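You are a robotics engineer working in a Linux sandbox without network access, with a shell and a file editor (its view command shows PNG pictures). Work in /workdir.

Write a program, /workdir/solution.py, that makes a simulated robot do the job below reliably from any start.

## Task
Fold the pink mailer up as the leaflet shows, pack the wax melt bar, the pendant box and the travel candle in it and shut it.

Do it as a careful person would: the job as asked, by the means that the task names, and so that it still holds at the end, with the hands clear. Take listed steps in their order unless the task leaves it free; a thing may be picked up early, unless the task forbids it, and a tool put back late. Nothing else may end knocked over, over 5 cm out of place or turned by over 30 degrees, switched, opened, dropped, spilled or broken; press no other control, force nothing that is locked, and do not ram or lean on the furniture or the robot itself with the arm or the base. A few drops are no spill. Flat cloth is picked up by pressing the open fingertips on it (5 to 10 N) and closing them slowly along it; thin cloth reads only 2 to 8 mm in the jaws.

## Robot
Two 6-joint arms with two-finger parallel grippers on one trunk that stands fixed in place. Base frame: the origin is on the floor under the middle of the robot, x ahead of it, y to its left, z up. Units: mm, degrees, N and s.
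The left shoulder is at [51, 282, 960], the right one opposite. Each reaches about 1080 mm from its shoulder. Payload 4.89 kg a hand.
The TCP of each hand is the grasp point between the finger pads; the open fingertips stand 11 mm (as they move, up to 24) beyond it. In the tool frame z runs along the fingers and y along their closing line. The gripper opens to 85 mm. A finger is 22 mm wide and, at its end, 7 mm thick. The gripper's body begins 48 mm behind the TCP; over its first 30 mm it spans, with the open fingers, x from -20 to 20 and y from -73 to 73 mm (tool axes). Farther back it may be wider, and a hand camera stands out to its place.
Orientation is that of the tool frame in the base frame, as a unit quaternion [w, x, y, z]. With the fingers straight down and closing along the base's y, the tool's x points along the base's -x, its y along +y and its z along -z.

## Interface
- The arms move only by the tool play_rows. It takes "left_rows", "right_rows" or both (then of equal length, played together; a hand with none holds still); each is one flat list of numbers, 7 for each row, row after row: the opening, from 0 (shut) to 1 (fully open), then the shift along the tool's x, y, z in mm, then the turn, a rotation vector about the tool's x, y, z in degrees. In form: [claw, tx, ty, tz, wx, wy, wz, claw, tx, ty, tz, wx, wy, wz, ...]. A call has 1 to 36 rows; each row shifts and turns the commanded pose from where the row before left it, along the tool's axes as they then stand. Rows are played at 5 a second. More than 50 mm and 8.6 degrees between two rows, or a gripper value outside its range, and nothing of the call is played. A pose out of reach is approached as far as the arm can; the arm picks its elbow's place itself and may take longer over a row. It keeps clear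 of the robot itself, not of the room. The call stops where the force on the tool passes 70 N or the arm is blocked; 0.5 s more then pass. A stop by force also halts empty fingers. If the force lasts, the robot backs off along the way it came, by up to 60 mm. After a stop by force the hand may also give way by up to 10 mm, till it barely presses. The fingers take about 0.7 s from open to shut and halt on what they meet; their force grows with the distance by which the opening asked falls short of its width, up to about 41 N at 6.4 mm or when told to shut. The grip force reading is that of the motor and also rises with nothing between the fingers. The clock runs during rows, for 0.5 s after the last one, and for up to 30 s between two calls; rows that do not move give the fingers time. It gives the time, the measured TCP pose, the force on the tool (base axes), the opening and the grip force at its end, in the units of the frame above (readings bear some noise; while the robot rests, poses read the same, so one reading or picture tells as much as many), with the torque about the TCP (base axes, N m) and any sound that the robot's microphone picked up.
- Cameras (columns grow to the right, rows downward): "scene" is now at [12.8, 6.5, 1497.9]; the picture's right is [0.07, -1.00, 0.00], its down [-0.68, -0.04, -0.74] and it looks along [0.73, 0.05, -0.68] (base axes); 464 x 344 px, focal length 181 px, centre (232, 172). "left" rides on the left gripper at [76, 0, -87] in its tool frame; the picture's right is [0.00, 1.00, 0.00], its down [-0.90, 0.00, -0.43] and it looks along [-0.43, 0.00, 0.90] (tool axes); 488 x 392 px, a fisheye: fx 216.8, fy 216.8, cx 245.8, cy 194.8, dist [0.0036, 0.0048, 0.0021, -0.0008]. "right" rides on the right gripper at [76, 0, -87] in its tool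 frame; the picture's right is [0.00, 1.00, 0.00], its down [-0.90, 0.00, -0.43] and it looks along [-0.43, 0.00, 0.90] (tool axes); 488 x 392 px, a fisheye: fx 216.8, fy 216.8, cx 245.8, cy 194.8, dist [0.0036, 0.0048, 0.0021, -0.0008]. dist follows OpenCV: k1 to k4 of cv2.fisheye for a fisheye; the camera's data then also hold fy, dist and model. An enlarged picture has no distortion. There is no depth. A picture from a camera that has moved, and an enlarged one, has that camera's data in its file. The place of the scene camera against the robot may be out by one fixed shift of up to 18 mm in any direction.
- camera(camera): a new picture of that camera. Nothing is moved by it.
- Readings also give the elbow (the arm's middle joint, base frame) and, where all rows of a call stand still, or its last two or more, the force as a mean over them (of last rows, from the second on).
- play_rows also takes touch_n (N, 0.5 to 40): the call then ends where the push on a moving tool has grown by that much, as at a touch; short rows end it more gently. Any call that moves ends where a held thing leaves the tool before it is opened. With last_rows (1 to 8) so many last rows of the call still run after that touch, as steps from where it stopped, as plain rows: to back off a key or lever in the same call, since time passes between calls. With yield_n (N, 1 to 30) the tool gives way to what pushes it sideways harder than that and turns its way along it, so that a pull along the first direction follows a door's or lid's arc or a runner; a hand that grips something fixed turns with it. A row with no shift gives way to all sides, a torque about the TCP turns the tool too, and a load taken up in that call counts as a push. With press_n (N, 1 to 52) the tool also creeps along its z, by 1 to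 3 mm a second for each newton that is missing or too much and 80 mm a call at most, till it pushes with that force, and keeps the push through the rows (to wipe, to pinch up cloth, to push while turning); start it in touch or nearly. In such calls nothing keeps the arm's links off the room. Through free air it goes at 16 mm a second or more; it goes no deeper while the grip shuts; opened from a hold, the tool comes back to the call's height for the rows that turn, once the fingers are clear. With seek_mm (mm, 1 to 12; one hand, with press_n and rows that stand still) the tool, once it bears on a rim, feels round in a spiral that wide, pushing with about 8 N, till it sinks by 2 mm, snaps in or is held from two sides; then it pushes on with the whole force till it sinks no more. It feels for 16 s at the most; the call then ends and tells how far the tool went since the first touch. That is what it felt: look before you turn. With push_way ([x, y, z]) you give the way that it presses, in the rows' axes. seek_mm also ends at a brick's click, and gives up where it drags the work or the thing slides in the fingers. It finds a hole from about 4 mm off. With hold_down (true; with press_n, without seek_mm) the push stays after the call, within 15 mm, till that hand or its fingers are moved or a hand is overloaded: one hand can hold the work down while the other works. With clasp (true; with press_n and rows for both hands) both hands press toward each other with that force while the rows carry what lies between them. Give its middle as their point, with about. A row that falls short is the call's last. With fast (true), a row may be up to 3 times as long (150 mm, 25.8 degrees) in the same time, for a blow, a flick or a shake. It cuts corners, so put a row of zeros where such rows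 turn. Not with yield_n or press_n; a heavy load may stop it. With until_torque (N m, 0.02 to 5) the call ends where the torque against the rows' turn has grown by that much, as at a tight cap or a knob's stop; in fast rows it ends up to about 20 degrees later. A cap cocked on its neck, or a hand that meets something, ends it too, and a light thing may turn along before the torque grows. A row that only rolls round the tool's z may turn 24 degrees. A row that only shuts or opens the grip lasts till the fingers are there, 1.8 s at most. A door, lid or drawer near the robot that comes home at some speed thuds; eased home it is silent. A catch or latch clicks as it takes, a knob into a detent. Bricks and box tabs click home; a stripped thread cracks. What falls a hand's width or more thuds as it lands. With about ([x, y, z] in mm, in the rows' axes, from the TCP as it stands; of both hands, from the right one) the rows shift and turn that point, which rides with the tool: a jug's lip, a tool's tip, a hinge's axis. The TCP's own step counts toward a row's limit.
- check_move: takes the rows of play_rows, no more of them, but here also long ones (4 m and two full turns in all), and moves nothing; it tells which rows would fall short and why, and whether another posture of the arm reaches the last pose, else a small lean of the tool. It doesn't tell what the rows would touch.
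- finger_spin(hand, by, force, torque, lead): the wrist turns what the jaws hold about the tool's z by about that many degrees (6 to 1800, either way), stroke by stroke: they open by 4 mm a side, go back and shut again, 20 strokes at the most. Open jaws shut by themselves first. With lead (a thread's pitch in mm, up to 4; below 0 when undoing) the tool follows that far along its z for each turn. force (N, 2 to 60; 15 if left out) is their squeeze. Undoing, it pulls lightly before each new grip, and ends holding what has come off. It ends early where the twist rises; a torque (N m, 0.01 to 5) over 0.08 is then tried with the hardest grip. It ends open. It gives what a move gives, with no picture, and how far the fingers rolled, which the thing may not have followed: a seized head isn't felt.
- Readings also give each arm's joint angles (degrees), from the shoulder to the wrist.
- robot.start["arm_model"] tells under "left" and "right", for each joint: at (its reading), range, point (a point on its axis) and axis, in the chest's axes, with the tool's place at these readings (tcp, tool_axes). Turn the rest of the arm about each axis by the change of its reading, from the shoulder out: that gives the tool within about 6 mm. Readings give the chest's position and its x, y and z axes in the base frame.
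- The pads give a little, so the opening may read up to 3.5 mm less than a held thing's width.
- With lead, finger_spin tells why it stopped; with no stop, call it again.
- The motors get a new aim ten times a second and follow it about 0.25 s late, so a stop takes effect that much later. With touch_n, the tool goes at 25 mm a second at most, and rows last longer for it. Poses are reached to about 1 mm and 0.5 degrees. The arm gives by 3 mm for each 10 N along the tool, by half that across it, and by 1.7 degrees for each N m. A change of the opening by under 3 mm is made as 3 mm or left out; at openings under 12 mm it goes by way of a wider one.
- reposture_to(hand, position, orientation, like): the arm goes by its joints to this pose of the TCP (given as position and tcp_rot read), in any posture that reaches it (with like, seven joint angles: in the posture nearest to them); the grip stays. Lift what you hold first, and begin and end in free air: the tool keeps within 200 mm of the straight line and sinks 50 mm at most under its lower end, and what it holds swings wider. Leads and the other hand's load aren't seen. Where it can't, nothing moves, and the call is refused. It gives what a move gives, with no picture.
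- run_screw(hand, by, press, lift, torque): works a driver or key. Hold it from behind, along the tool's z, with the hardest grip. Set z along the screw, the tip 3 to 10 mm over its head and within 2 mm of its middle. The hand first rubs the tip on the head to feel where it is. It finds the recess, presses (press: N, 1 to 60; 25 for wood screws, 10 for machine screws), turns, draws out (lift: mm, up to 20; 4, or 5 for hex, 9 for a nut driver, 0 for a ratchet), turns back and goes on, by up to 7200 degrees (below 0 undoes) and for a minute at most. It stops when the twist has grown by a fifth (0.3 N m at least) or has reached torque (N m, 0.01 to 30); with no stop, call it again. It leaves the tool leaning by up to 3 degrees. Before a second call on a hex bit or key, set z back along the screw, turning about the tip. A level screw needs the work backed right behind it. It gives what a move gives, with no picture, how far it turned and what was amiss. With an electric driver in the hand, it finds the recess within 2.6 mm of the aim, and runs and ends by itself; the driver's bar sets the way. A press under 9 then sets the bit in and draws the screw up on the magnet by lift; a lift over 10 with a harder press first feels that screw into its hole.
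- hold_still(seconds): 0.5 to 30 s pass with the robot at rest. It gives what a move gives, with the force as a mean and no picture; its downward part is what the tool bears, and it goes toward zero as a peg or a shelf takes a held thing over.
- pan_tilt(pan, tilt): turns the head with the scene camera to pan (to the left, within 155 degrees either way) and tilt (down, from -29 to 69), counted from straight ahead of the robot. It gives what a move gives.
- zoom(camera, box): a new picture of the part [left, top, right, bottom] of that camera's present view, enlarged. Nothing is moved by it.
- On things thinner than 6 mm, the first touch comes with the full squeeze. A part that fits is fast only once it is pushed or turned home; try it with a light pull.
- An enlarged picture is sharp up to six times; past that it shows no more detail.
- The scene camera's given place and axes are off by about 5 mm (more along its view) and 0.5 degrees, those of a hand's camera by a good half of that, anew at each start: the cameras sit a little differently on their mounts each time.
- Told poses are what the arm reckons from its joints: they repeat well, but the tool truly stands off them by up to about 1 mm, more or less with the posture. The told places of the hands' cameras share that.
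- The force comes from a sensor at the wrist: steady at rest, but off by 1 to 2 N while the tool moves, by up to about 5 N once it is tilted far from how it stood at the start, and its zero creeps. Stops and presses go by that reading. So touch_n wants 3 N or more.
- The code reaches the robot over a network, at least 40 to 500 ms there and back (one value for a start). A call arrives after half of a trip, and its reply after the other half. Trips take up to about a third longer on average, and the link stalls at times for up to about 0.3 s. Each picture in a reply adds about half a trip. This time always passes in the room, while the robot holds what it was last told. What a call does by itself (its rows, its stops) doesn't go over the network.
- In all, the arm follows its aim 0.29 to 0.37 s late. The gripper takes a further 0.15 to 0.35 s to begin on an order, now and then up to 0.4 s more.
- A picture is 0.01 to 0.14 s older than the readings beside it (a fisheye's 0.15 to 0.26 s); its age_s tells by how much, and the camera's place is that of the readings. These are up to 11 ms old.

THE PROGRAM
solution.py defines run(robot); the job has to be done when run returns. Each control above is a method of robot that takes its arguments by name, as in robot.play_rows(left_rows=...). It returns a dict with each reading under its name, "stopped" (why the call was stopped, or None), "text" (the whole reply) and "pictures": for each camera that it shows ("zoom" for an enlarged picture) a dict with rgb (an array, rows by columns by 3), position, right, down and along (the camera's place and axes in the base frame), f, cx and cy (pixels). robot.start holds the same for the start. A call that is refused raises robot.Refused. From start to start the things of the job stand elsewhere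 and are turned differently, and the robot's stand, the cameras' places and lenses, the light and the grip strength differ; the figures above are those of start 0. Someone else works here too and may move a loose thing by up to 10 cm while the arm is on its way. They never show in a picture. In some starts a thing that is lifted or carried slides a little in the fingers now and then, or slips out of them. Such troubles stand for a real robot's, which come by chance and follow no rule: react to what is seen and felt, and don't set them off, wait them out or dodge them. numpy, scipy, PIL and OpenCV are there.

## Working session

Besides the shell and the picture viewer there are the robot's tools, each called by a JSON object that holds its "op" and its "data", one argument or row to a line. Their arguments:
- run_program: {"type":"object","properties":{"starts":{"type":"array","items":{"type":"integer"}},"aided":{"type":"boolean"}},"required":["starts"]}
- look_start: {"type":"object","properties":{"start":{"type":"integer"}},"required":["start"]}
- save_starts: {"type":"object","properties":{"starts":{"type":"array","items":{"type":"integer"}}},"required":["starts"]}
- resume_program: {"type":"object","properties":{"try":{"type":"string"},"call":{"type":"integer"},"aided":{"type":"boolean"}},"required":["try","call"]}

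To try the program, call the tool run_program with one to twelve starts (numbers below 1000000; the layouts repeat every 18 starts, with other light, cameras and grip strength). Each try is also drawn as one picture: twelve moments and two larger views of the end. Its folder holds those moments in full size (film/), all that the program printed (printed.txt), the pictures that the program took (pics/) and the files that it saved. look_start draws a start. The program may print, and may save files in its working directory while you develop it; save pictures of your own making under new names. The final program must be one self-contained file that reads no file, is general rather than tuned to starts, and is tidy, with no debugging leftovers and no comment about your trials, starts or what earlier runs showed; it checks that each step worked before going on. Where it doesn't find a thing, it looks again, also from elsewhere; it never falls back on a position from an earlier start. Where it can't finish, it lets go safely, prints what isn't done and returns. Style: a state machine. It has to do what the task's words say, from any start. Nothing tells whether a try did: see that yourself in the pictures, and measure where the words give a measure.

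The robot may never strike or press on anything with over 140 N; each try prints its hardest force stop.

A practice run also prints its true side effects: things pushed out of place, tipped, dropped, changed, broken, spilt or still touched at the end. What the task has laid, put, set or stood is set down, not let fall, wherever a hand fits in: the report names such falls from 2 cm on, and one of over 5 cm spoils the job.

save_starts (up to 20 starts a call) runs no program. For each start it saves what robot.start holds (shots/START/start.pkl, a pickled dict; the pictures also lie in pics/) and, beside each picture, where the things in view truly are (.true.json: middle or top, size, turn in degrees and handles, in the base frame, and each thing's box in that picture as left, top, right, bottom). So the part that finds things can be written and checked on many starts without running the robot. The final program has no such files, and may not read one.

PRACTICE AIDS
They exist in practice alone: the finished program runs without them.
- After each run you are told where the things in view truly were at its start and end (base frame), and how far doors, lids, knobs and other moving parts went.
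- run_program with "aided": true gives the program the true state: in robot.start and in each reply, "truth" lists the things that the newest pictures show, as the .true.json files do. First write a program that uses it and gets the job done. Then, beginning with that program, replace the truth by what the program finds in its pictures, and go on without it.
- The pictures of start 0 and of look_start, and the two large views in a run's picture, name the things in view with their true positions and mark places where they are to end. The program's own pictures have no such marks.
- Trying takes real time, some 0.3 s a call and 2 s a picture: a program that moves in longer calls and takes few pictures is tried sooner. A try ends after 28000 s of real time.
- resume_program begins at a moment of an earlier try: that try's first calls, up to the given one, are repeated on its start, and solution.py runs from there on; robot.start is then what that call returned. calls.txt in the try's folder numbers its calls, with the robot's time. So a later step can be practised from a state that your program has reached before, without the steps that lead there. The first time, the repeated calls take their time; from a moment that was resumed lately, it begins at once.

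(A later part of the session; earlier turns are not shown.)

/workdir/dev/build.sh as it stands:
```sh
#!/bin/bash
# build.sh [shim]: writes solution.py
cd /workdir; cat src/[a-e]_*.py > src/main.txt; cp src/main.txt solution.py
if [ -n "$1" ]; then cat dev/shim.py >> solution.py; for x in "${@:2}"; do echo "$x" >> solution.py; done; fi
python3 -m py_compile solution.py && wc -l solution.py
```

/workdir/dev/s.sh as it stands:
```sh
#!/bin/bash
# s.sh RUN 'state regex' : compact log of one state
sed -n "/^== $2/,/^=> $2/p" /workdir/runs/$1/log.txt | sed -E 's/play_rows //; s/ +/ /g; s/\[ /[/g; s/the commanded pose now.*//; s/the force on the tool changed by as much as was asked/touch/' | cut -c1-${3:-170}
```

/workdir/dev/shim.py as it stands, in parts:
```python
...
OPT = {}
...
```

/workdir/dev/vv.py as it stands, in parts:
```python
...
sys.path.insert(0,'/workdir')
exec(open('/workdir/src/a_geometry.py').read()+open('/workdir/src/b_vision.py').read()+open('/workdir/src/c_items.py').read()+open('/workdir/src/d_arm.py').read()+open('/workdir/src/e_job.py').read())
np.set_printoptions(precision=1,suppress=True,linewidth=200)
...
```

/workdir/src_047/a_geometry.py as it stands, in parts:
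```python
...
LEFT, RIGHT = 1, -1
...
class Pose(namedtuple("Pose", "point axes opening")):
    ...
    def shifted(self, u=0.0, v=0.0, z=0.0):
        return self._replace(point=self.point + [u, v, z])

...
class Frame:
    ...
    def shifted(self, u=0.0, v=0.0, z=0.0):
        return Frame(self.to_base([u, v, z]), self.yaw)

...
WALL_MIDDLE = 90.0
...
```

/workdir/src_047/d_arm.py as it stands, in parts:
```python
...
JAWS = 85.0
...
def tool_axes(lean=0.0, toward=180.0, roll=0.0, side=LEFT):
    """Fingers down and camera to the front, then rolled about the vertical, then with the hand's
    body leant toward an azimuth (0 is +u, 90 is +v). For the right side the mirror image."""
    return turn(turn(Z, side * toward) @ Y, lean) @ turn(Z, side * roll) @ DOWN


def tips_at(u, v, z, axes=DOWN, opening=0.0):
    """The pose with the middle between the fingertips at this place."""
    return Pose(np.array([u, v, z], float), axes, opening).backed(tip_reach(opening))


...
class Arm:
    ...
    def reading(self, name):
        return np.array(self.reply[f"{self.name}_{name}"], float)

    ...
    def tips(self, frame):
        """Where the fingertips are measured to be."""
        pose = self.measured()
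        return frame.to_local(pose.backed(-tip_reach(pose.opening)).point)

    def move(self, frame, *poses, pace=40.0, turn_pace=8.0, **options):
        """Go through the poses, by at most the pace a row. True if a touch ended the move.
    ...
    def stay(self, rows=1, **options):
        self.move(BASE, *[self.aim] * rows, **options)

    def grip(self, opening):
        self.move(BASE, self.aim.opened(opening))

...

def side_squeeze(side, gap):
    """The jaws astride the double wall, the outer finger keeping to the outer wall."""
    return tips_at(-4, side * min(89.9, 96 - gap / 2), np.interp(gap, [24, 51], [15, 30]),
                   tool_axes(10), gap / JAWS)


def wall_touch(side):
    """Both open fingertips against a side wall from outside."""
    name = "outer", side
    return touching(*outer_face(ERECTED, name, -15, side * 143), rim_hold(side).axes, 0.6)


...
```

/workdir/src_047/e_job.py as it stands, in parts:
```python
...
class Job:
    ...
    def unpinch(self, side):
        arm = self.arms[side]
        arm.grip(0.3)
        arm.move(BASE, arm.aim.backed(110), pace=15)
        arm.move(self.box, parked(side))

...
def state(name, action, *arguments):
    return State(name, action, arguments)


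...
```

```bash
cd /workdir; dev/s.sh 048_start502 diag 170
```

```text
== diag (after call 117)
 118 352s r 8r tips[-2.9 -81.6 20.2] F[0.2 0.3 6.4] gap 27.6 grip 4 | LFE=91 RFE=91 LBE=92 RBE=93 F=90 B=87 RO=90 RT=99 RI=61
 119 354s r 7r tips[-4.5 -88. 20. ] F[0.7 2.7 10.9] gap 20.0 grip 23 | LFE=91 RFE=89 LBE=92 RBE=89 F=90 B=87 RO=89 RT=81 RI=87
 120 355s r 1r tips[-4.5 -88. 20. ] F[0.7 2.4 11.2] gap 20.0 grip 22 | LFE=91 RFE=89 LBE=92 RBE=89 F=90 B=87 RO=89 RT=81 RI=88
 121 357s r 4r tips[-4.5 -88.2 20. ] F[0.5 2.5 11. ] gap 19.6 grip 22 | LFE=91 RFE=89 LBE=92 RBE=89 F=90 B=87 RO=89 RT=80 RI=88
 122 359s r 2r tips[-3.8 -91.7 19.1] F[1.7 -2.1 11. ] gap 9.6 grip 24 | LFE=91 RFE=90 LBE=92 RBE=90 F=90 B=87 RO=90 RT=70 RI=110
 123 360s r 2r tips[-4. -91.4 19.1] F[0.5 -2.7 7.4] gap 9.6 grip 24 | LFE=91 RFE=90 LBE=92 RBE=90 F=90 B=87 RO=90 RT=70 RI=110
 124 361s r 2r tips[-4.2 -90.8 19.2] F[1.3 -3.6 0.2] gap 9.2 grip 24 | LFE=91 RFE=90 LBE=92 RBE=90 F=90 B=87 RO=90 RT=70 RI=110
 125 362s r 2r tips[-4. -91.2 21.9] F[1.2 -4. -2.7] gap 9.2 grip 23 | LFE=91 RFE=90 LBE=92 RBE=90 F=90 B=87 RO=90 RT=70 RI=110
 126 364s r 2r tips[-0.9 -90.2 20.3] F[-1.3 -3.7 -0.4] gap 9.2 grip 24 | LFE=91 RFE=90 LBE=92 RBE=90 F=89 B=87 RO=90 RT=70 RI=110
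 127 365s r 2r tips[-6.5 -91.4 21.3] F[4.7 -4.9 -1.8] gap 9.2 grip 24 | LFE=91 RFE=90 LBE=92 RBE=90 F=90 B=87 RO=90 RT=70 RI=110
 128 366s r 2r tips[-4.2 -90.5 19.9] F[1.7 -4.7 -0.5] gap 9.2 grip 24 | LFE=91 RFE=90 LBE=92 RBE=90 F=90 B=87 RO=90 RT=70 RI=110
=> diag: True 366s real 49 LFE=91 RFE=90 LBE=92 RBE=90 F=90 B=87 RO=90 RT=70 RI=110 box [621. 249.] 1 z743 t1 err [1. 0.1 -0.9] -0.1
```

```bash
cd /workdir; cat > /tmp/diag.py <<'EOF'
def diag(job):
    side=RIGHT; arm, box = job.right, job.box
    def sq(gap): return tips_at(-4, side * min(89.9, 96 - gap / 2), np.interp(gap, [0, 24, 51], [23, 20, 30]), tool_axes(10), gap / JAWS)
    arm.move(box, *(sq(gap) for gap in (47, 43, 39, 35, 31, 28, 28)), pace=10)
    arm.move(box, *(sq(gap) for gap in (22, 16, 0, 0, 0, 0, 0)))
    arm.grip(0)
    arm.stay(4)
    for dz in (4,0):
        arm.move(box, sq(0).shifted(z=dz), sq(0).shifted(z=dz))
    return True
STATES=[state('diag',diag)]
OPT.update(resume='/workdir/runs/047_start502/s117.pkl')
EOF
dev/build.sh shim "$(cat /tmp/diag.py)"
```

```text
1466 solution.py
```

{"op": "resume_program", "data": {
  "try": "047_start502",
  "call": 117,
  "aided": true
}}

```text
start 502: the program ran to its end; ended at 360 s after 7 calls; force stops 0; side effects: order mailer front is still touched; order mailer right side is still touched; order mailer right inner is still touched; picture: runs/049_start502/film.png
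truly, at the start (base frame, mm): pink mailer middle [768.0, 235.0, 741.0], turned -106.0 degrees; wax melt bar middle [779.0, -254.0, 752.0], turned -171.0 degrees; pink mailer inside top [772.0, 234.0, 743.0], turned -106.0 degrees; pendant box middle [769.0, -169.0, 752.0], turned -178.0 degrees; travel candle middle [760.0, -85.0, 752.0], turned -168.0 degrees; order tray middle [769.0, -169.0, 745.0], turned -174.0 degrees; pink mailer left front ear middle [717.0, 369.0, 741.0], turned to -0.0 degrees (shut 90.0, open 0.0); pink mailer front wall middle [684.0, 260.0, 741.0], turned to 0.0 degrees (shut 90.0, open 0.0); pink mailer left outer wall middle [804.0, 358.0, 741.0], turned to -0.0 degrees (shut 90.0, open 0.0); pink mailer left wall top middle [814.0, 394.0, 741.0], turned to 0.0 degrees (shut 90.0, open 0.0); pink mailer right inner wall middle [711.0, 42.0, 741.0], turned to 0.0 degrees (shut 90.0, open 0.0); pink mailer left inner wall middle [824.0, 429.0, 741.0], turned to 0.0 degrees (shut 90.0, open 0.0); pink mailer right front ear middle [653.0, 150.0, 741.0], turned to -0.0 degrees (shut 90.0, open 0.0); pink mailer left back ear middle [883.0, 320.0, 741.0], turned to 0.0 degrees (shut 90.0, open 0.0); pink mailer right wall top middle [722.0, 77.0, 741.0], turned to 0.0 degrees (shut 90.0, open 0.0); pink mailer back wall middle [852.0, 211.0, 741.0], turned to -0.0 degrees (shut 90.0, open 0.0)
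truly, at the end (base frame, mm): pink mailer middle [622.0, 249.0, 742.0], turned -89.0 degrees; wax melt bar middle [779.0, -254.0, 752.0], turned -171.0 degrees; pink mailer inside top [626.0, 249.0, 744.0], turned -89.0 degrees; pendant box middle [769.0, -169.0, 752.0], turned -178.0 degrees; travel candle middle [760.0, -85.0, 752.0], turned -168.0 degrees; pink mailer right inner wall middle [623.0, 162.0, 779.0], turned to 109.0 degrees (shut 90.0, open 0.0); pink mailer right outer wall middle [623.0, 156.0, 776.0], turned to 90.2 degrees (shut 90.0, open 0.0); pink mailer right wall top middle [624.0, 159.0, 811.0], turned to 71.1 degrees (shut 90.0, open 0.0); pink mailer right front ear middle [593.0, 158.0, 775.0], turned to 89.7 degrees (shut 90.0, open 0.0); pink mailer left front ear middle [590.0, 338.0, 776.0], turned to 91.0 degrees (shut 90.0, open 0.0); pink mailer front wall middle [568.0, 248.0, 776.0], turned to 89.4 degrees (shut 90.0, open 0.0); pink mailer left back ear middle [653.0, 338.0, 776.0], turned to 92.5 degrees (shut 90.0, open 0.0); pink mailer left outer wall middle [620.0, 376.0, 743.0], turned to 0.3 degrees (shut 90.0, open 0.0); pink mailer right lid wing middle [696.0, 142.0, 860.0], turned to 0.0 degrees (shut 90.0, open 0.0); pink mailer back wall middle [678.0, 250.0, 776.0], turned to 86.8 degrees (shut 90.0, open 0.0); pink mailer left wall top middle [619.0, 414.0, 743.0], turned to 0.0 degrees (shut 90.0, open 0.0)
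truly, parts that move: pink mailer left front ear turns from 90 (shut) to 0 (open) degrees: -0 at the start, -0 to 91 on the way, 91 at the end; pink mailer front wall turns from 90 (shut) to 0 (open) degrees: 0 at the start, 0 to 89.5 on the way, 89.4 at the end; pink mailer left outer wall turns from 90 (shut) to 0 (open) degrees: -0 at the start, -0 to 0.3 on the way, 0.3 at the end; pink mailer left wall top turns from 90 (shut) to 0 (open) degrees: 0 at the start, 0 to 0 on the way, 0 at the end; pink mailer right inner wall turns from 90 (shut) to 0 (open) degrees: 0 at the start, 0 to 109.1 on the way, 109 at the end; pink mailer left inner wall turns from 90 (shut) to 0 (open) degrees: 0 at the start, 0 to 0 on the way, 0 at the end; pink mailer right front ear turns from 90 (shut) to 0 (open) degrees: -0 at the start, -0 to 91.5 on the way, 89.7 at the end; pink mailer left back ear turns from 90 (shut) to 0 (open) degrees: 0 at the start, 0 to 92.5 on the way, 92.5 at the end
The mailer is folded, packed and shut.
```

```bash
cd /workdir; dev/s.sh 049_start502 diag 170
```

```text
== diag (after call 117)
 118 352s r 7r tips[-3.4 -81.9 21.6] F[0.6 0.2 2.2] gap 28.1 grip 1 | LFE=91 RFE=91 LBE=92 F=89 B=87 RO=90 RT=99 RI=60 lid=-12? stopped in row 7 (right hand): the held th
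 119 353s r 1r tips[-3.3 -81.9 21.7] F[0.4 0.2 0.9] gap 28.1 grip 2 | LFE=91 RFE=91 LBE=92 F=89 B=87 RO=90 RT=99 RI=60 lid=-12?
 120 355s r 7r tips[-4. -90.9 23.5] F[0.7 -1.8 2. ] gap 9.2 grip 28 | LFE=91 RFE=90 LBE=92 F=90 B=87 RO=90 RT=71 RI=109 lid=-12?
 121 356s r 1r tips[-4. -90.9 23.5] F[0.8 -1.8 2.4] gap 9.2 grip 29 | LFE=91 RFE=90 LBE=92 F=90 B=87 RO=90 RT=71 RI=109 lid=-12?
 122 357s r 4r tips[-3.9 -90.8 23.5] F[1.1 -2.2 2.1] gap 9.2 grip 29 | LFE=91 RFE=90 LBE=92 F=90 B=87 RO=90 RT=71 RI=109 lid=-12?
 123 359s r 2r tips[-3.8 -90.8 24.9] F[1.5 -2.5 -2.6] gap 9.2 grip 29 | LFE=91 RFE=90 LBE=92 F=89 B=87 RO=90 RT=71 RI=109 lid=-12?
 124 360s r 2r tips[-3.8 -90.5 23.4] F[0.9 -2.5 1.2] gap 9.2 grip 29 | LFE=91 RFE=90 LBE=92 F=89 B=87 RO=90 RT=71 RI=109 lid=-12?
=> diag: True 360s real 28 LFE=91 RFE=90 LBE=92 F=89 B=87 RO=90 RT=71 RI=109 lid=-12? box [622. 249.] 1 z742 t0 err [-0. 0.1 -0.9] -0.1
```

```bash
cd /workdir; python3 - <<'EOF'
import re
p='src/d_arm.py'; s=open(p).read()
old=s[s.index('def side_squeeze'):s.index('def wall_touch')]
new='''def side_squeeze(side, gap):
    """The jaws astride the double wall, the outer finger keeping to the outer wall. Toward the
    end they rise with the inner wall, whose tabs ride up on the floor."""
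    return tips_at(-4, side * min(89.9, 96 - gap / 2), np.interp(gap, [0, 24, 51], [23, 20, 30]),
                   tool_axes(10), gap / JAWS)


'''
open(p,'w').write(s.replace(old,new))
p='src/e_job.py'; s=open(p).read()
old=s[s.index('''        arm.grip(0)
        if arm.reading("finger_gap") < 12:'''):s.index('''        arm.grip(0.3)
        over_wall''')]
new='''        for wiggle in (0, 4, -4, 4, -4):  # frees tabs that stick on the floor
            arm.move(box, *[side_squeeze(side, 0).shifted(wiggle, 0, abs(wiggle))] * 2)
            if arm.reading("finger_gap") < 12:
                # The jaws feel where the wall is. Both arms give way to a push between them.
                felt = arm.tips(box)[1] + 0.3 * arm.reading("contact_force") @ box.axes[:, 1]
                box = self.box = box.shifted(v=felt - side * WALL_MIDDLE)
                break
'''
open(p,'w').write(s.replace(old,new))
EOF
for s in 400 521; do cat runs/047_start$s/printed.txt | head; dev/st.sh 047_start$s | tail -19; done
```

```text
Did not manage to take the travel candle (try 1).
The mailer is folded, packed and shut.
pass the front wall to the True 370 [621. 246.] 0 z743 t1 err [0.2 0.1 -0.3] -0.2
roll the left side wall ov True 403 [622. 246.] 0 z742 t1 err [-0.8 0.1 -0.3] -0.2
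lock the left side wall    True 420 [621. 245.] 0 z742 t0 err [0.8 0.6 -0.3] -0.4
set the box on the table   True 448 [693. 169.] 0 z742 t0 err [0.9 0. -0.3] 0.1
take the wax melt bar      True 466 [693. 169.] 0 z742 t0 err [0.9 0. -0.3] 0.1
lay the wax melt bar in    True 489 [694. 169.] 0 z742 t0 err [0.2 0. -0.3] -0.2
push the wax melt bar asid True 508 [694. 169.] 0 z742 t0 err [0.3 0. -0.3] -0.1
take the pendant box       True 527 [694. 169.] 0 z742 t0 err [0.3 0. -0.3] -0.1
lay the pendant box in     True 550 [694. 169.] 0 z741 t0 err [0.3 0. -0.3] -0.2
push the pendant box aside True 569 [694. 169.] 0 z741 t0 err [0.6 0. -0.3] -0.3
take the travel candle     False 587 [694. 169.] 0 z741 t0 err [0.6 0. -0.3] -0.3
take the travel candle     True 603 [694. 169.] 0 z741 t0 err [0.6 0. -0.3] -0.3
lay the travel candle in   True 623 [694. 169.] 0 z741 t0 err [0.4 0. -0.3] -0.2
fold the right wing        True 655 [694. 169.] 0 z741 t0 err [0.5 0. -0.3] -0.3
pass the rim to the right  True 676 [694. 169.] 0 z741 t0 err [0.5 1.1 -0.3] -0.3
fold the left wing         True 706 [694. 170.] 0 z741 t0 err [1.4 0.1 -0.3] -0.1
fold the tuck flap         True 736 [696. 170.] 0 z741 t0 err [-0.6 0.1 -0.3] -0.1
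shut the lid               True 774 [696. 170.] 0 z741 t0 err [-0.6 0.1 -0.3] -0.1
clear the hands            True 791 [696. 170.] 0 z741 t0 err [-0.6 0.1 -0.3] -0.1
Did not manage to take the pendant box (try 1).
The mailer is folded, packed and shut.
pass the front wall to the True 359 [620. 247.] 1 z742 t1 err [0.3 -0.3 0. ] -0.3
roll the left side wall ov True 392 [621. 247.] 0 z742 t1 err [-0.7 -0.3 0. ] 0.7
lock the left side wall    True 409 [620. 247.] 0 z742 t0 err [0.5 -0.3 0. ] 0.6
set the box on the table   True 439 [693. 169.] 0 z743 t1 err [0.2 -1.1 0. ] 0.1
take the wax melt bar      True 456 [693. 169.] 0 z742 t1 err [0.2 -1.1 0. ] 0.1
lay the wax melt bar in    True 480 [694. 169.] 0 z742 t0 err [0.5 -1.1 0. ] -0.1
push the wax melt bar asid True 498 [694. 169.] 0 z742 t0 err [0.6 -1.1 0. ] -0.1
take the pendant box       False 513 [694. 169.] 0 z742 t0 err [0.6 -1.1 0. ] -0.1
take the pendant box       True 531 [694. 169.] 0 z742 t0 err [0.6 -1.1 0. ] -0.1
lay the pendant box in     True 556 [694. 169.] 0 z741 t0 err [0.7 -1.1 0. ] -0.1
push the pendant box aside True 574 [694. 169.] 0 z741 t0 err [0.5 -1.1 0. ] -0.2
take the travel candle     True 592 [694. 169.] 0 z741 t0 err [0.5 -1.1 0. ] -0.2
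lay the travel candle in   True 614 [694. 169.] 0 z741 t0 err [0.8 -1.1 0. ] -0.2
fold the right wing        True 647 [694. 169.] 0 z741 t0 err [1.1 -1.1 0. ] -0.1
pass the rim to the right  True 669 [694. 169.] 0 z741 t0 err [1.1 0.9 0. ] -0.1
fold the left wing         True 698 [695. 169.] 0 z741 t0 err [0.3 0.9 0. ] 0.2
fold the tuck flap         True 728 [696. 169.] 0 z741 t0 err [-0.7 0.9 0. ] 0.2
shut the lid               True 766 [695. 170.] 0 z741 t0 err [0.3 -0.1 0. ] 0.2
clear the hands            True 782 [695. 170.] 0 z741 t0 err [0.3 -0.1 0. ] 0.2
```

```bash
cd /workdir; dev/s.sh 047_start400 'take the travel' 230 | head -24;  dev/s.sh 047_start521 'take the pendant' 230 | head -22
```

```text
== take the travel candle (after call 227)
 228 573s r 14r tips[131.2 -340.3 231. ] F[0.1 0.8 -0.6] gap 85.3 grip 0 | melt[3. -52. 11.]0t0 box[4. 51. 11.]0t0 candle[0. -330. 12.]-87t0
 229 573s camera | melt[3. -52. 11.]0t0 box[4. 51. 11.]0t0 candle[0. -330. 12.]-87t0
 search [695.6 -161. 743.7] -0 score 0.98
 align [694.6 -160.7 743.7] -2.3 moved [-1.1 0.3 -0. ] share 1.00
 230 573s check_move | melt[3. -52. 11.]0t0 box[4. 51. 11.]0t0 candle[0. -330. 12.]-87t0 every row is in reach
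 231 576s r 7r tips[0.8 -330.6 94.3] F[0. -0.2 -0.1] gap 75.3 grip 0 | melt[3. -52. 11.]0t0 box[4. 51. 11.]0t0 candle[0. -330. 12.]-87t0
 232 576s camera | melt[3. -52. 11.]0t0 box[4. 51. 11.]0t0 candle[0. -330. 12.]-87t0
 search [694.6 -160.7 743.7] 11 score 0.98
 align [693.5 -161.7 743.6] 7.9 moved [-1.1 -1. -0.1] share 1.00
 233 576s check_move | melt[3. -52. 11.]0t0 box[4. 51. 11.]0t0 candle[0. -330. 12.]-87t0 every row is in reach
 234 577s r 3r tips[0.3 -331.5 39.1] F[-0.2 0.2 0.1] gap 75.3 grip 0 | melt[3. -52. 11.]0t0 box[4. 51. 11.]0t0 candle[49. -352. 12.]-87t0
 235 579s r 8r tips[0. -331.6 9.1] F[-0.1 -0.2 -0.3] gap 75.3 grip 0 touch_n=6 | melt[3. -52. 11.]0t0 box[4. 51. 11.]0t0 candle[54. -355. 12.]-87t0
 236 581s r 11r tips[-0. -331.2 4.5] F[-0.3 0.1 0.2] gap 75.3 grip 0 touch_n=3.5 | melt[3. -52. 11.]0t0 box[4. 51. 11.]0t0 candle[54. -354. 12.]-87t0 stopped in row 7 (right hand): touch; 
 237 582s r 1r tips[0.9 -330.9 15.8] F[-0.2 0.1 -0.9] gap 75.3 grip 0 | melt[3. -52. 11.]0t0 box[4. 51. 11.]0t0 candle[54. -354. 12.]-87t0
 238 584s r 1r tips[0.5 -331. 9.1] F[-0.5 -0.3 -0.7] gap 47.2 grip 0 | melt[3. -52. 11.]0t0 box[4. 51. 11.]0t0 candle[54. -354. 12.]-87t0
 239 585s r 2r tips[0.5 -331. 9.1] F[-0.3 0.1 -0.5] gap 47.2 grip 0 | melt[3. -52. 11.]0t0 box[4. 51. 11.]0t0 candle[54. -354. 12.]-87t0
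 240 586s r 1r tips[0.6 -331.1 16. ] F[0. -0.1 -0.7] gap 75.3 grip 0 | melt[3. -52. 11.]0t0 box[4. 51. 11.]0t0 candle[54. -354. 12.]-87t0
 241 587s r 2r tips[0.1 -330.4 94.3] F[0.5 -0.1 -0.4] gap 75.3 grip 0 | melt[3. -52. 11.]0t0 box[4. 51. 11.]0t0 candle[54. -354. 12.]-87t0
=> take the travel candle: False 587s real 1209 melt[3. -52. 11.]0t0 box[4. 51. 11.]0t0 candle[54. -354. 12.]-87t0 box [694. 169.] 0 z741 t0 err [0.6 0. -0.3] -0.3
== take the travel candle (after call 241)
 242 590s r 7r tips[130.5 -339.4 229.8] F[-0.6 0.4 -0.6] gap 85.3 grip 0 | melt[3. -52. 11.]0t0 box[4. 51. 11.]0t0 candle[54. -354. 12.]-87t0
 243 590s camera | melt[3. -52. 11.]0t0 box[4. 51. 11.]0t0 candle[54. -354. 12.]-87t0
 search [748. -186.2 743.7] -0 score 0.98
== take the pendant box (after call 188)
 189 502s r 14r tips[130.8 -340.2 229. ] F[-0.2 0.3 0.1] gap 85.2 grip 0 | melt[3. -53. 11.]0t0 box[122. -288. 12.]71t0 candle[204. -310. 12.]81t0
 190 502s camera | melt[3. -53. 11.]0t0 box[122. -288. 12.]71t0 candle[204. -310. 12.]81t0
 search [816.5 -117.3 744. ] 72 score 0.97
 align [816. -118. 743.9] 71.3 moved [-0.5 -0.6 -0.1] share 0.99
 191 502s check_move | melt[3. -53. 11.]0t0 box[122. -288. 12.]71t0 candle[204. -310. 12.]81t0 every row is in reach
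 192 505s r 11r tips[122.5 -286.2 94.2] F[0.2 0.9 1. ] gap 70.4 grip 0 | melt[3. -53. 11.]0t0 box[122. -288. 12.]71t0 candle[204. -310. 12.]81t0
 193 505s camera | melt[3. -53. 11.]0t0 box[122. -288. 12.]71t0 candle[204. -310. 12.]81t0
 search [816. -118. 744.] 71 score 0.97
 align [816.9 -115.3 744. ] 71.3 moved [0.9 2.7 -0. ] share 0.75
 194 505s check_move | melt[3. -53. 11.]0t0 box[122. -288. 12.]71t0 candle[204. -310. 12.]81t0 every row is in reach
 195 507s r 3r tips[122.7 -283. 39.6] F[0.8 0.3 1.6] gap 70.4 grip 0 | melt[3. -53. 11.]0t0 box[72. -270. 12.]71t0 candle[204. -310. 12.]81t0
 196 509s r 8r tips[122.7 -283.7 14.1] F[0.9 -0.4 2.8] gap 70.4 grip 0 touch_n=6 | melt[3. -53. 11.]0t0 box[60. -266. 12.]71t0 candle[204. -310. 12.]81t0 stopped in row 8 (right hand): touch; 
 197 511s r 6r tips[122.7 -283.7 14. ] F[0.7 -0.3 6.1] gap 70.7 grip 2 press_n=6 | melt[3. -53. 11.]0t0 box[60. -266. 12.]71t0 candle[204. -310. 12.]81t0
 198 513s r 5r tips[122.6 -282.5 93.2] F[0.5 -0.2 0.4] gap 70.4 grip 0 | melt[3. -53. 11.]0t0 box[60. -266. 12.]71t0 candle[204. -310. 12.]81t0
 199 513s camera | melt[3. -53. 11.]0t0 box[60. -266. 12.]71t0 candle[204. -310. 12.]81t0
 search [754.6 -96.8 744. ] 71 score 0.98
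 align [754.2 -94.8 743.7] 70.9 moved [-0.4 2. -0.3] share 0.79
=> take the pendant box: False 513s real 1053 melt[3. -53. 11.]0t0 box[60. -266. 12.]71t0 candle[204. -310. 12.]81t0 box [694. 169.] 0 z742 t0 err [0.6 -1.1 0. ] -0.1
== take the pendant box (after call 199)
 200 516s r 11r tips[130.1 -340. 229.8] F[-0.3 0.8 0.7] gap 85.2 grip 0 | melt[3. -53. 11.]0t0 box[60. -266. 12.]71t0 candle[204. -310. 12.]81t0
 201 516s camera | melt[3. -53. 11.]0t0 box[60. -266. 12.]71t0 candle[204. -310. 12.]81t0
```

```bash
cd /workdir; cat src/b_vision.py src/c_items.py
```

```text
# ---------------------------------------------------------------------------------------------
# Seeing
# ---------------------------------------------------------------------------------------------

# tint: a map of the picture that is high on the thing and falls by about 1 at its outline.
# faces: gives the thing's faces, as an eye at some place in its frame sees them.
# screens: likewise gives faces whose place is unsure; they hide outline but add none.
Looks = namedtuple("Looks", "tint faces screens", defaults=(lambda eye: [],))


def pinkness(rgb):
    return ((rgb[..., 0] + rgb[..., 2]) / 2 - rgb[..., 1]) / 25


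def yellowness(rgb):
    return 8 * (rgb[..., :2].min(-1) - rgb[..., 2]) / (rgb.max(-1) + 25)


def tealness(rgb):
    return 4 * (rgb[..., 1:].min(-1) - rgb[..., 0]) / (rgb.max(-1) + 25)


def paleness(rgb):
    """Bright and of little colour: white and tin stand out from wood, card and a dark table."""
    warmth = (rgb[..., 0] - rgb[..., 1:].mean(-1)) / (rgb[..., 0] + 25)
    return np.maximum(1.5 * np.log(rgb.min(-1) + 25) - 8 * np.abs(warmth + 0.1), 5.3)


def mailer_looks(folds):
    """Once the back wall is up, it and all that it carries may sway."""
    unsure = carried_by("back") if "back" in folds else []
    outsides = [panel_rim(folds, ("outer", side)) for side in (LEFT, RIGHT) if ("outer", side) in folds]
    return Looks(pinkness,
                 lambda eye: outsides + [panel_rim(folds, name, eye) for name in PANELS if name not in unsure],
                 lambda eye: [panel_rim(folds, name, eye) for name in unsure])


def pick(image, pixels):
    """The image's values at these places; NaN off the picture."""
    flat = (pixels - 0.5).astype(np.float32)
    return cv2.remap(image, flat[..., 0], flat[..., 1], cv2.INTER_LINEAR, borderValue=(np.nan,) * 4)


class View:
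    """A hand camera's picture. Its mount is the camera's error of place and turn, in its axes."""

    def __init__(self, picture, mount):
        self.lens = picture
        self.mount = mount
        self.eye = np.array(picture["position"], float)
        self.axes = np.array([picture["right"], picture["down"], picture["along"]], float)
        self.rgb = cv2.GaussianBlur(np.asarray(picture["rgb"], np.float32), (0, 0), 0.7)

    def project(self, points):
        rays = (points - self.eye) @ self.axes.T
        rays = rays + self.mount[:3] + np.cross(np.radians(self.mount[3:]), rays)
        across = np.hypot(rays[..., 0], rays[..., 1]) + 1e-9
        angle = np.arctan2(across, rays[..., 2])
        bent = angle * np.polyval([*self.lens["dist"][::-1], 1], angle ** 2)
        return (rays[..., :2] * (bent / across)[..., None] * [self.lens["f"], self.lens["fy"]]
                + [self.lens["cx"], self.lens["cy"]])

    def loops(self, frame, faces):
        return [self.project(frame.to_base(face)) for face in faces]

    def shows_pink(self, frame, points):
        return pick(pinkness(self.rgb), self.project(frame.to_base(points))[None])[0] > 0.5

    def from_above(self, image, frame, us, vs):
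        """The image laid onto a grid in the frame's level plane."""
        grid = np.stack(np.broadcast_arrays(us[:, None], vs[None, :], 0.0), -1)
        return pick(image, self.project(frame.to_base(grid)))


def piece_middles(loops):
    """A loop's pieces run from each of its points to the next."""
    return np.vstack([(points + np.roll(points, -1, 0)) / 2 for points in loops])


def piece_normals(loops):
    """The outward normals of the pieces of these plane loops."""
    normals = []
    for points in loops:
        along = np.roll(points, -1, 0) - points
        sense = np.sign(np.sum(points[:, 0] * along[:, 1] - points[:, 1] * along[:, 0]))
        length = np.linalg.norm(along, axis=1, keepdims=True) + 1e-9
        normals.append(sense * along[:, ::-1] * [1, -1] / length)
    return np.vstack(normals)


def common_outline(loops, screens, shape, gaps):
    """Which pieces of the loops have free room at each of the gaps outside them; their normals."""
    fine = 4
    cover = np.zeros((shape[0] * fine, shape[1] * fine), np.uint8)
    for points in loops + screens:
        cv2.fillPoly(cover, [np.int32(points * fine)], 1)
    middles, normals = piece_middles(loops), piece_normals(loops)
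    free = np.ones(len(middles), bool)
    for gap in gaps:
        column, row = np.int32((middles + gap * normals) * fine).T
        free &= (column >= 0) & (row >= 0) & (column < cover.shape[1]) & (row < cover.shape[0])
        free[free] = cover[row[free], column[free]] == 0
    return free, normals[free]


def search(view, looks, top, region, cell, yaws):
    """The best match of a thing's plan outline in a region: its frame and a score up to 1.

    region: a frame at the height of the thing's foot and how far to look along its two axes."""
    frame, half_u, half_v = region
    faces = looks.faces(1e4 * Z)
    size = max(np.abs(face[:, :2]).max() for face in faces) + 4 * cell
    free, normals = common_outline([face[:, :2] + size for face in faces], [],
                                   (int(2 * size),) * 2, (1, 2 * cell))
    every = max(1, len(normals) // 48)
    points, normals = piece_middles(faces)[free][::every, :2], normals[::every]
    margin = int(1.5 * size / cell)
    us, vs = (cell * np.arange(-n, n + 1) for n in
              (int(half_u / cell) + margin, int(half_v / cell) + margin))
    plan = view.from_above(looks.tint(view.rgb), frame.shifted(z=top), us, vs)

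    def at(offset):
        row, column = margin + np.rint(offset / cell).astype(int)
        return plan[row:row + len(us) - 2 * margin, column:column + len(vs) - 2 * margin]

    best = (-1.0, None)
    for yaw in yaws:
        spin = turn(Z, yaw)[:2, :2].T
        score = sum(np.fmin(np.fmax(at(point - 2 * cell * normal) - at(point + 2 * cell * normal), 0), 1)
                    for point, normal in zip(points @ spin, normals @ spin)) / len(points)
        score = cv2.blur(score, (3, 3))
        row, column = np.unravel_index(score.argmax(), score.shape)
        if score[row, column] > best[0]:
            origin = frame.to_base([us[row + margin], vs[column + margin], 0])
            best = (float(score[row, column]), Frame(origin, frame.yaw + yaw))
    return best[1], best[0]


def trace(view, frame, looks, reach):
    """Outline points of a thing, the edges found within reach of them, and the normals there."""
    eye = frame.to_local(view.eye)
    faces = looks.faces(eye)
    free, normals = common_outline(view.loops(frame, faces), view.loops(frame, looks.screens(eye)),
                                   view.rgb.shape, (0.7, 3))
    points = piece_middles(faces)[free]
    if not len(points):
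        return points, normals, normals, 0
    pixels = view.project(frame.to_base(points))
    offsets = np.arange(-reach - 1.5, reach + 1.6, 0.25)
    profile = pick(looks.tint(view.rgb), pixels[:, None] + offsets[:, None] * normals[:, None])
    fall = np.nan_to_num(profile[:, :-12] - profile[:, 12:])
    peak = fall.argmax(1)
    found = (fall.max(1) > 0.35) & (peak > 0) & (peak < fall.shape[1] - 1)
    edges = pixels + offsets[6 + peak, None] * normals
    return points[found], edges[found], normals[found], len(points)


def align(views, frame, looks, height_play=0.0, mounts=(), reaches=(8, 5, 3, 2, 2)):
    """Fit a thing's frame to its outline in the views; gives it and the share of outline seen.

    The given mounts, which belong to these views, are fitted along with it and changed in place."""
    # Unknowns: the frame's shift and turn, how far the outline looks grown, and the mounts.
    play = np.array([50, 50, height_play, 20, 0.5] + [3, 3, 5, 0.3, 0.3, 0.3] * len(mounts))
    amounts = np.zeros(len(play))

    def apply(values):
        for mount, own in zip(mounts, (values * play)[5:].reshape(-1, 6)):
            mount[:] = own
        return Frame(frame.origin + values[:3] * play[:3], frame.yaw + values[3] * play[3])

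    def misses(values):
        moved = apply(values)
        return values[4] * play[4] + np.concatenate([
            np.sum((view.project(moved.to_base(points)) - edges) * normals, 1)
            for view, (points, edges, normals, _) in zip(views, traces)])

    for reach in reaches:
        traces = [trace(view, apply(amounts), looks, reach) for view in views]
        for _ in range(3):
            miss = misses(amounts)
            slope = np.column_stack([(misses(amounts + nudge) - miss) / 1e-3
                                     for nudge in 1e-3 * np.eye(len(play))])
            weighted = slope.T / (1 + (3 * miss / reach) ** 2)
            amounts -= np.linalg.solve(weighted @ slope + np.eye(len(play)), weighted @ miss + amounts)
    share = np.sum(np.abs(misses(amounts)) < 1.5) / max(1, sum(count for *_, count in traces))
    return apply(amounts), share


def fold_angle(view, frame, folds, name):
    """The angle at which the rims of a panel and of those on it fit the picture best; its score."""
    tint = pinkness(view.rgb) * np.sqrt(100 / (view.rgb.mean(-1) + 10))  # makes up for shade
    eye = frame.to_local(view.eye)

    def score(angle):
        loops = view.loops(frame, [panel_rim({**folds, name: angle}, other, eye)
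                                   for other in carried_by(name)])
        middles, normals = piece_middles(loops)[:, None], piece_normals(loops)[:, None]
        profile = pick(tint, middles + np.array([-2, -1, 1, 2])[:, None] * normals)
        fall = np.nan_to_num(profile[:, :2].max(1) - profile[:, 2:].min(1))
        return fall.clip(0, 1).mean() - 0.5 * (profile.max(1) < 0.3).mean()

    angles = steps(0 if PANELS[name].parent == "floor" else -44, 130, 2)
    scores = [score(angle) for angle in angles]
    return angles[np.argmax(scores)], max(scores)


def find_table_edge(view, height):
    """A frame on the table's front edge and the strength of the step in colour there.

    The edge is a straight step that has the table's own colour behind it."""
    us, vs = np.arange(-300.0, 13), np.arange(-300.0, 301, 3)
    shade = np.log(view.rgb + 10)
    image = np.dstack([4 * shade - 3 * shade.mean(-1, keepdims=True), pinkness(view.rgb)])
    best = (-1.0, None)
    for yaw in steps(-15, 15, 0.25):
        frame = Frame([*view.eye[:2], height], yaw)
        plan = view.from_above(image, frame, us, vs)
        colour, bare = plan[..., :3], plan[..., 3] < 0.5
        like_table = np.linalg.norm(colour - np.median(colour[-20:][bare[-20:]], 0), axis=-1) < 0.6
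        bare = bare[:-7] & bare[4:-3]
        step = (colour[4:-3] - colour[:-7]).clip(-0.5, 0.5)
        step[~(bare & like_table[7:])] = 0
        strength = np.linalg.norm(step.sum(1), axis=1) / np.maximum(bare.sum(1), len(vs) / 2)
        if strength.max() > best[0]:
            best = (strength.max(), frame.shifted(u=us[2 + strength.argmax()]))
    return best[1], best[0]


# marks: a tint, the place along the thing's top where it must show, and its least value there.
# end: the side of the mailer that the thing is pushed to; 0 is the middle.
# held_at: the fingertips' height over its foot. They find no room between the candle's neighbours.
Item = namedtuple("Item", "name length width height looks marks end held_at")


def solid_looks(tint, outlines, heights):
    faces = [loop(outline, height, 2.0) for outline in outlines for height in heights]
    return Looks(tint, lambda eye: faces)


BAR_ENDS = [rectangle(15, 42, -21.5, 21.5), rectangle(-42, -15, -21.5, 21.5)]  # beside its label
BAR = Item("wax melt bar", 84, 43, 16, solid_looks(yellowness, BAR_ENDS, (0, 16)),
           [(yellowness, -31, 1.2), (paleness, 0, 5.9), (yellowness, 31, 1.2)], RIGHT, 0.8)
PENDANT = Item("pendant box", 68, 46, 16, solid_looks(tealness, [rectangle(-34, 34, -23, 23)], (0, 16)),
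               [(tealness, -22, 0.3), (tealness, 22, 0.3)], LEFT, 0.8)
CANDLE = Item("travel candle", 51, 51, 17, solid_looks(paleness, [arc(0, 0, 25.5, 0, 350, 36)], (17,)),
              [(paleness, -10, 5.9), (paleness, 10, 5.9)], 0, 6.0)
ITEMS = (BAR, PENDANT, CANDLE)


def spot(view, item, region, least_share=0.4):
    """The frame at a thing's foot, if the thing shows in this region of the view."""
    yaws = [0] if item.length == item.width else steps(-90, 84, 6)
    place, score = search(view, item.looks, item.height, region, 2.5, yaws)
    place, share = align([view], place, item.looks, 0.5, reaches=(6, 4, 3, 2))
    top, patch = place.shifted(z=item.height), steps(-6, 6, 2)
    marked = all(np.median(view.from_above(tint(view.rgb), top, u + patch, 2 * patch)) > least
                 for tint, u, least in item.marks)
    found = score > 0.5 and share > least_share and marked
    return place.at_height(region[0].origin[2]) if found else None
```

```bash
cd /workdir; dev/build.sh; awk 'length>110' solution.py | wc -l; awk 'length>100' solution.py | wc -l; python3 -m pyflakes solution.py 2>&1 | head
```

```text
1378 solution.py
3
34
python3.13: No module named pyflakes
```

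```bash
cd /workdir; awk 'length>108 {print FILENAME":"FNR": "length": "$0}' src/*.py; python3 - <<'EOF'
import ast,re,collections
src=open('/workdir/solution.py').read()
t=ast.parse(src)
defs=[]
for n in ast.walk(t):
    if isinstance(n,(ast.FunctionDef,ast.ClassDef)): defs.append(n.name)
for n in t.body:
    if isinstance(n,ast.Assign):
        for x in ast.walk(n.targets[0]):
            if isinstance(x,ast.Name): defs.append(x.id)
for d in defs:
    if len(re.findall(r'\b'+d+r'\b',src))<2: print('unused',d)
for f in ast.walk(t):
    if isinstance(f,ast.FunctionDef):
        st={x.id for x in ast.walk(f) if isinstance(x,ast.Name) and isinstance(x.ctx,ast.Store)}|{a.arg for a in f.args.args}
        ld={x.id for x in ast.walk(f) if isinstance(x,ast.Name) and isinstance(x.ctx,ast.Load)}
        if st-ld-{'_','self'}: print(f.name, st-ld)
EOF
```

```text
src/b_vision.py:34: 111:                  lambda eye: outsides + [panel_rim(folds, name, eye) for name in PANELS if name not in unsure],
src/d_arm.py:240: 109:     return touching(*outer_face(folds, ("inner", side), u, side * v), axes, opening, -side if opening else 0)
src/d_arm.py:274: 112:     return touching(*outer_face({**ERECTED, name: angle}, name, LID_HINGE + 44, side * (WING_HINGE + 42)), axes)
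src/e_job.py:74: 110:             if not self.spot_blank(left.look(self.box, tips_at(15, 0, 200, DOWN, 1)), [(self.box, 200, 200)]):
src/e_job.py:181: 110:             right.move(box, *(front_pinch(RIGHT, each) for each in steps(angle, 90, 3)), upright.shifted(z=4))
src/e_job.py:183: 110:             upright = upright.shifted(z=box.pose_to_local(right.measured()).point[2] + 0.7 - upright.point[2])
src/e_job.py:282: 109:             arm.move(box, side_squeeze(side, 51).shifted(z=75), side_squeeze(side, 51).shifted(z=60), pace=5)
src/e_job.py:296: 114:         arm.move(self.box, touch.shifted(v=side * 5), touch.shifted(0, side * 5, 30), hold.shifted(z=12), pace=12)
```

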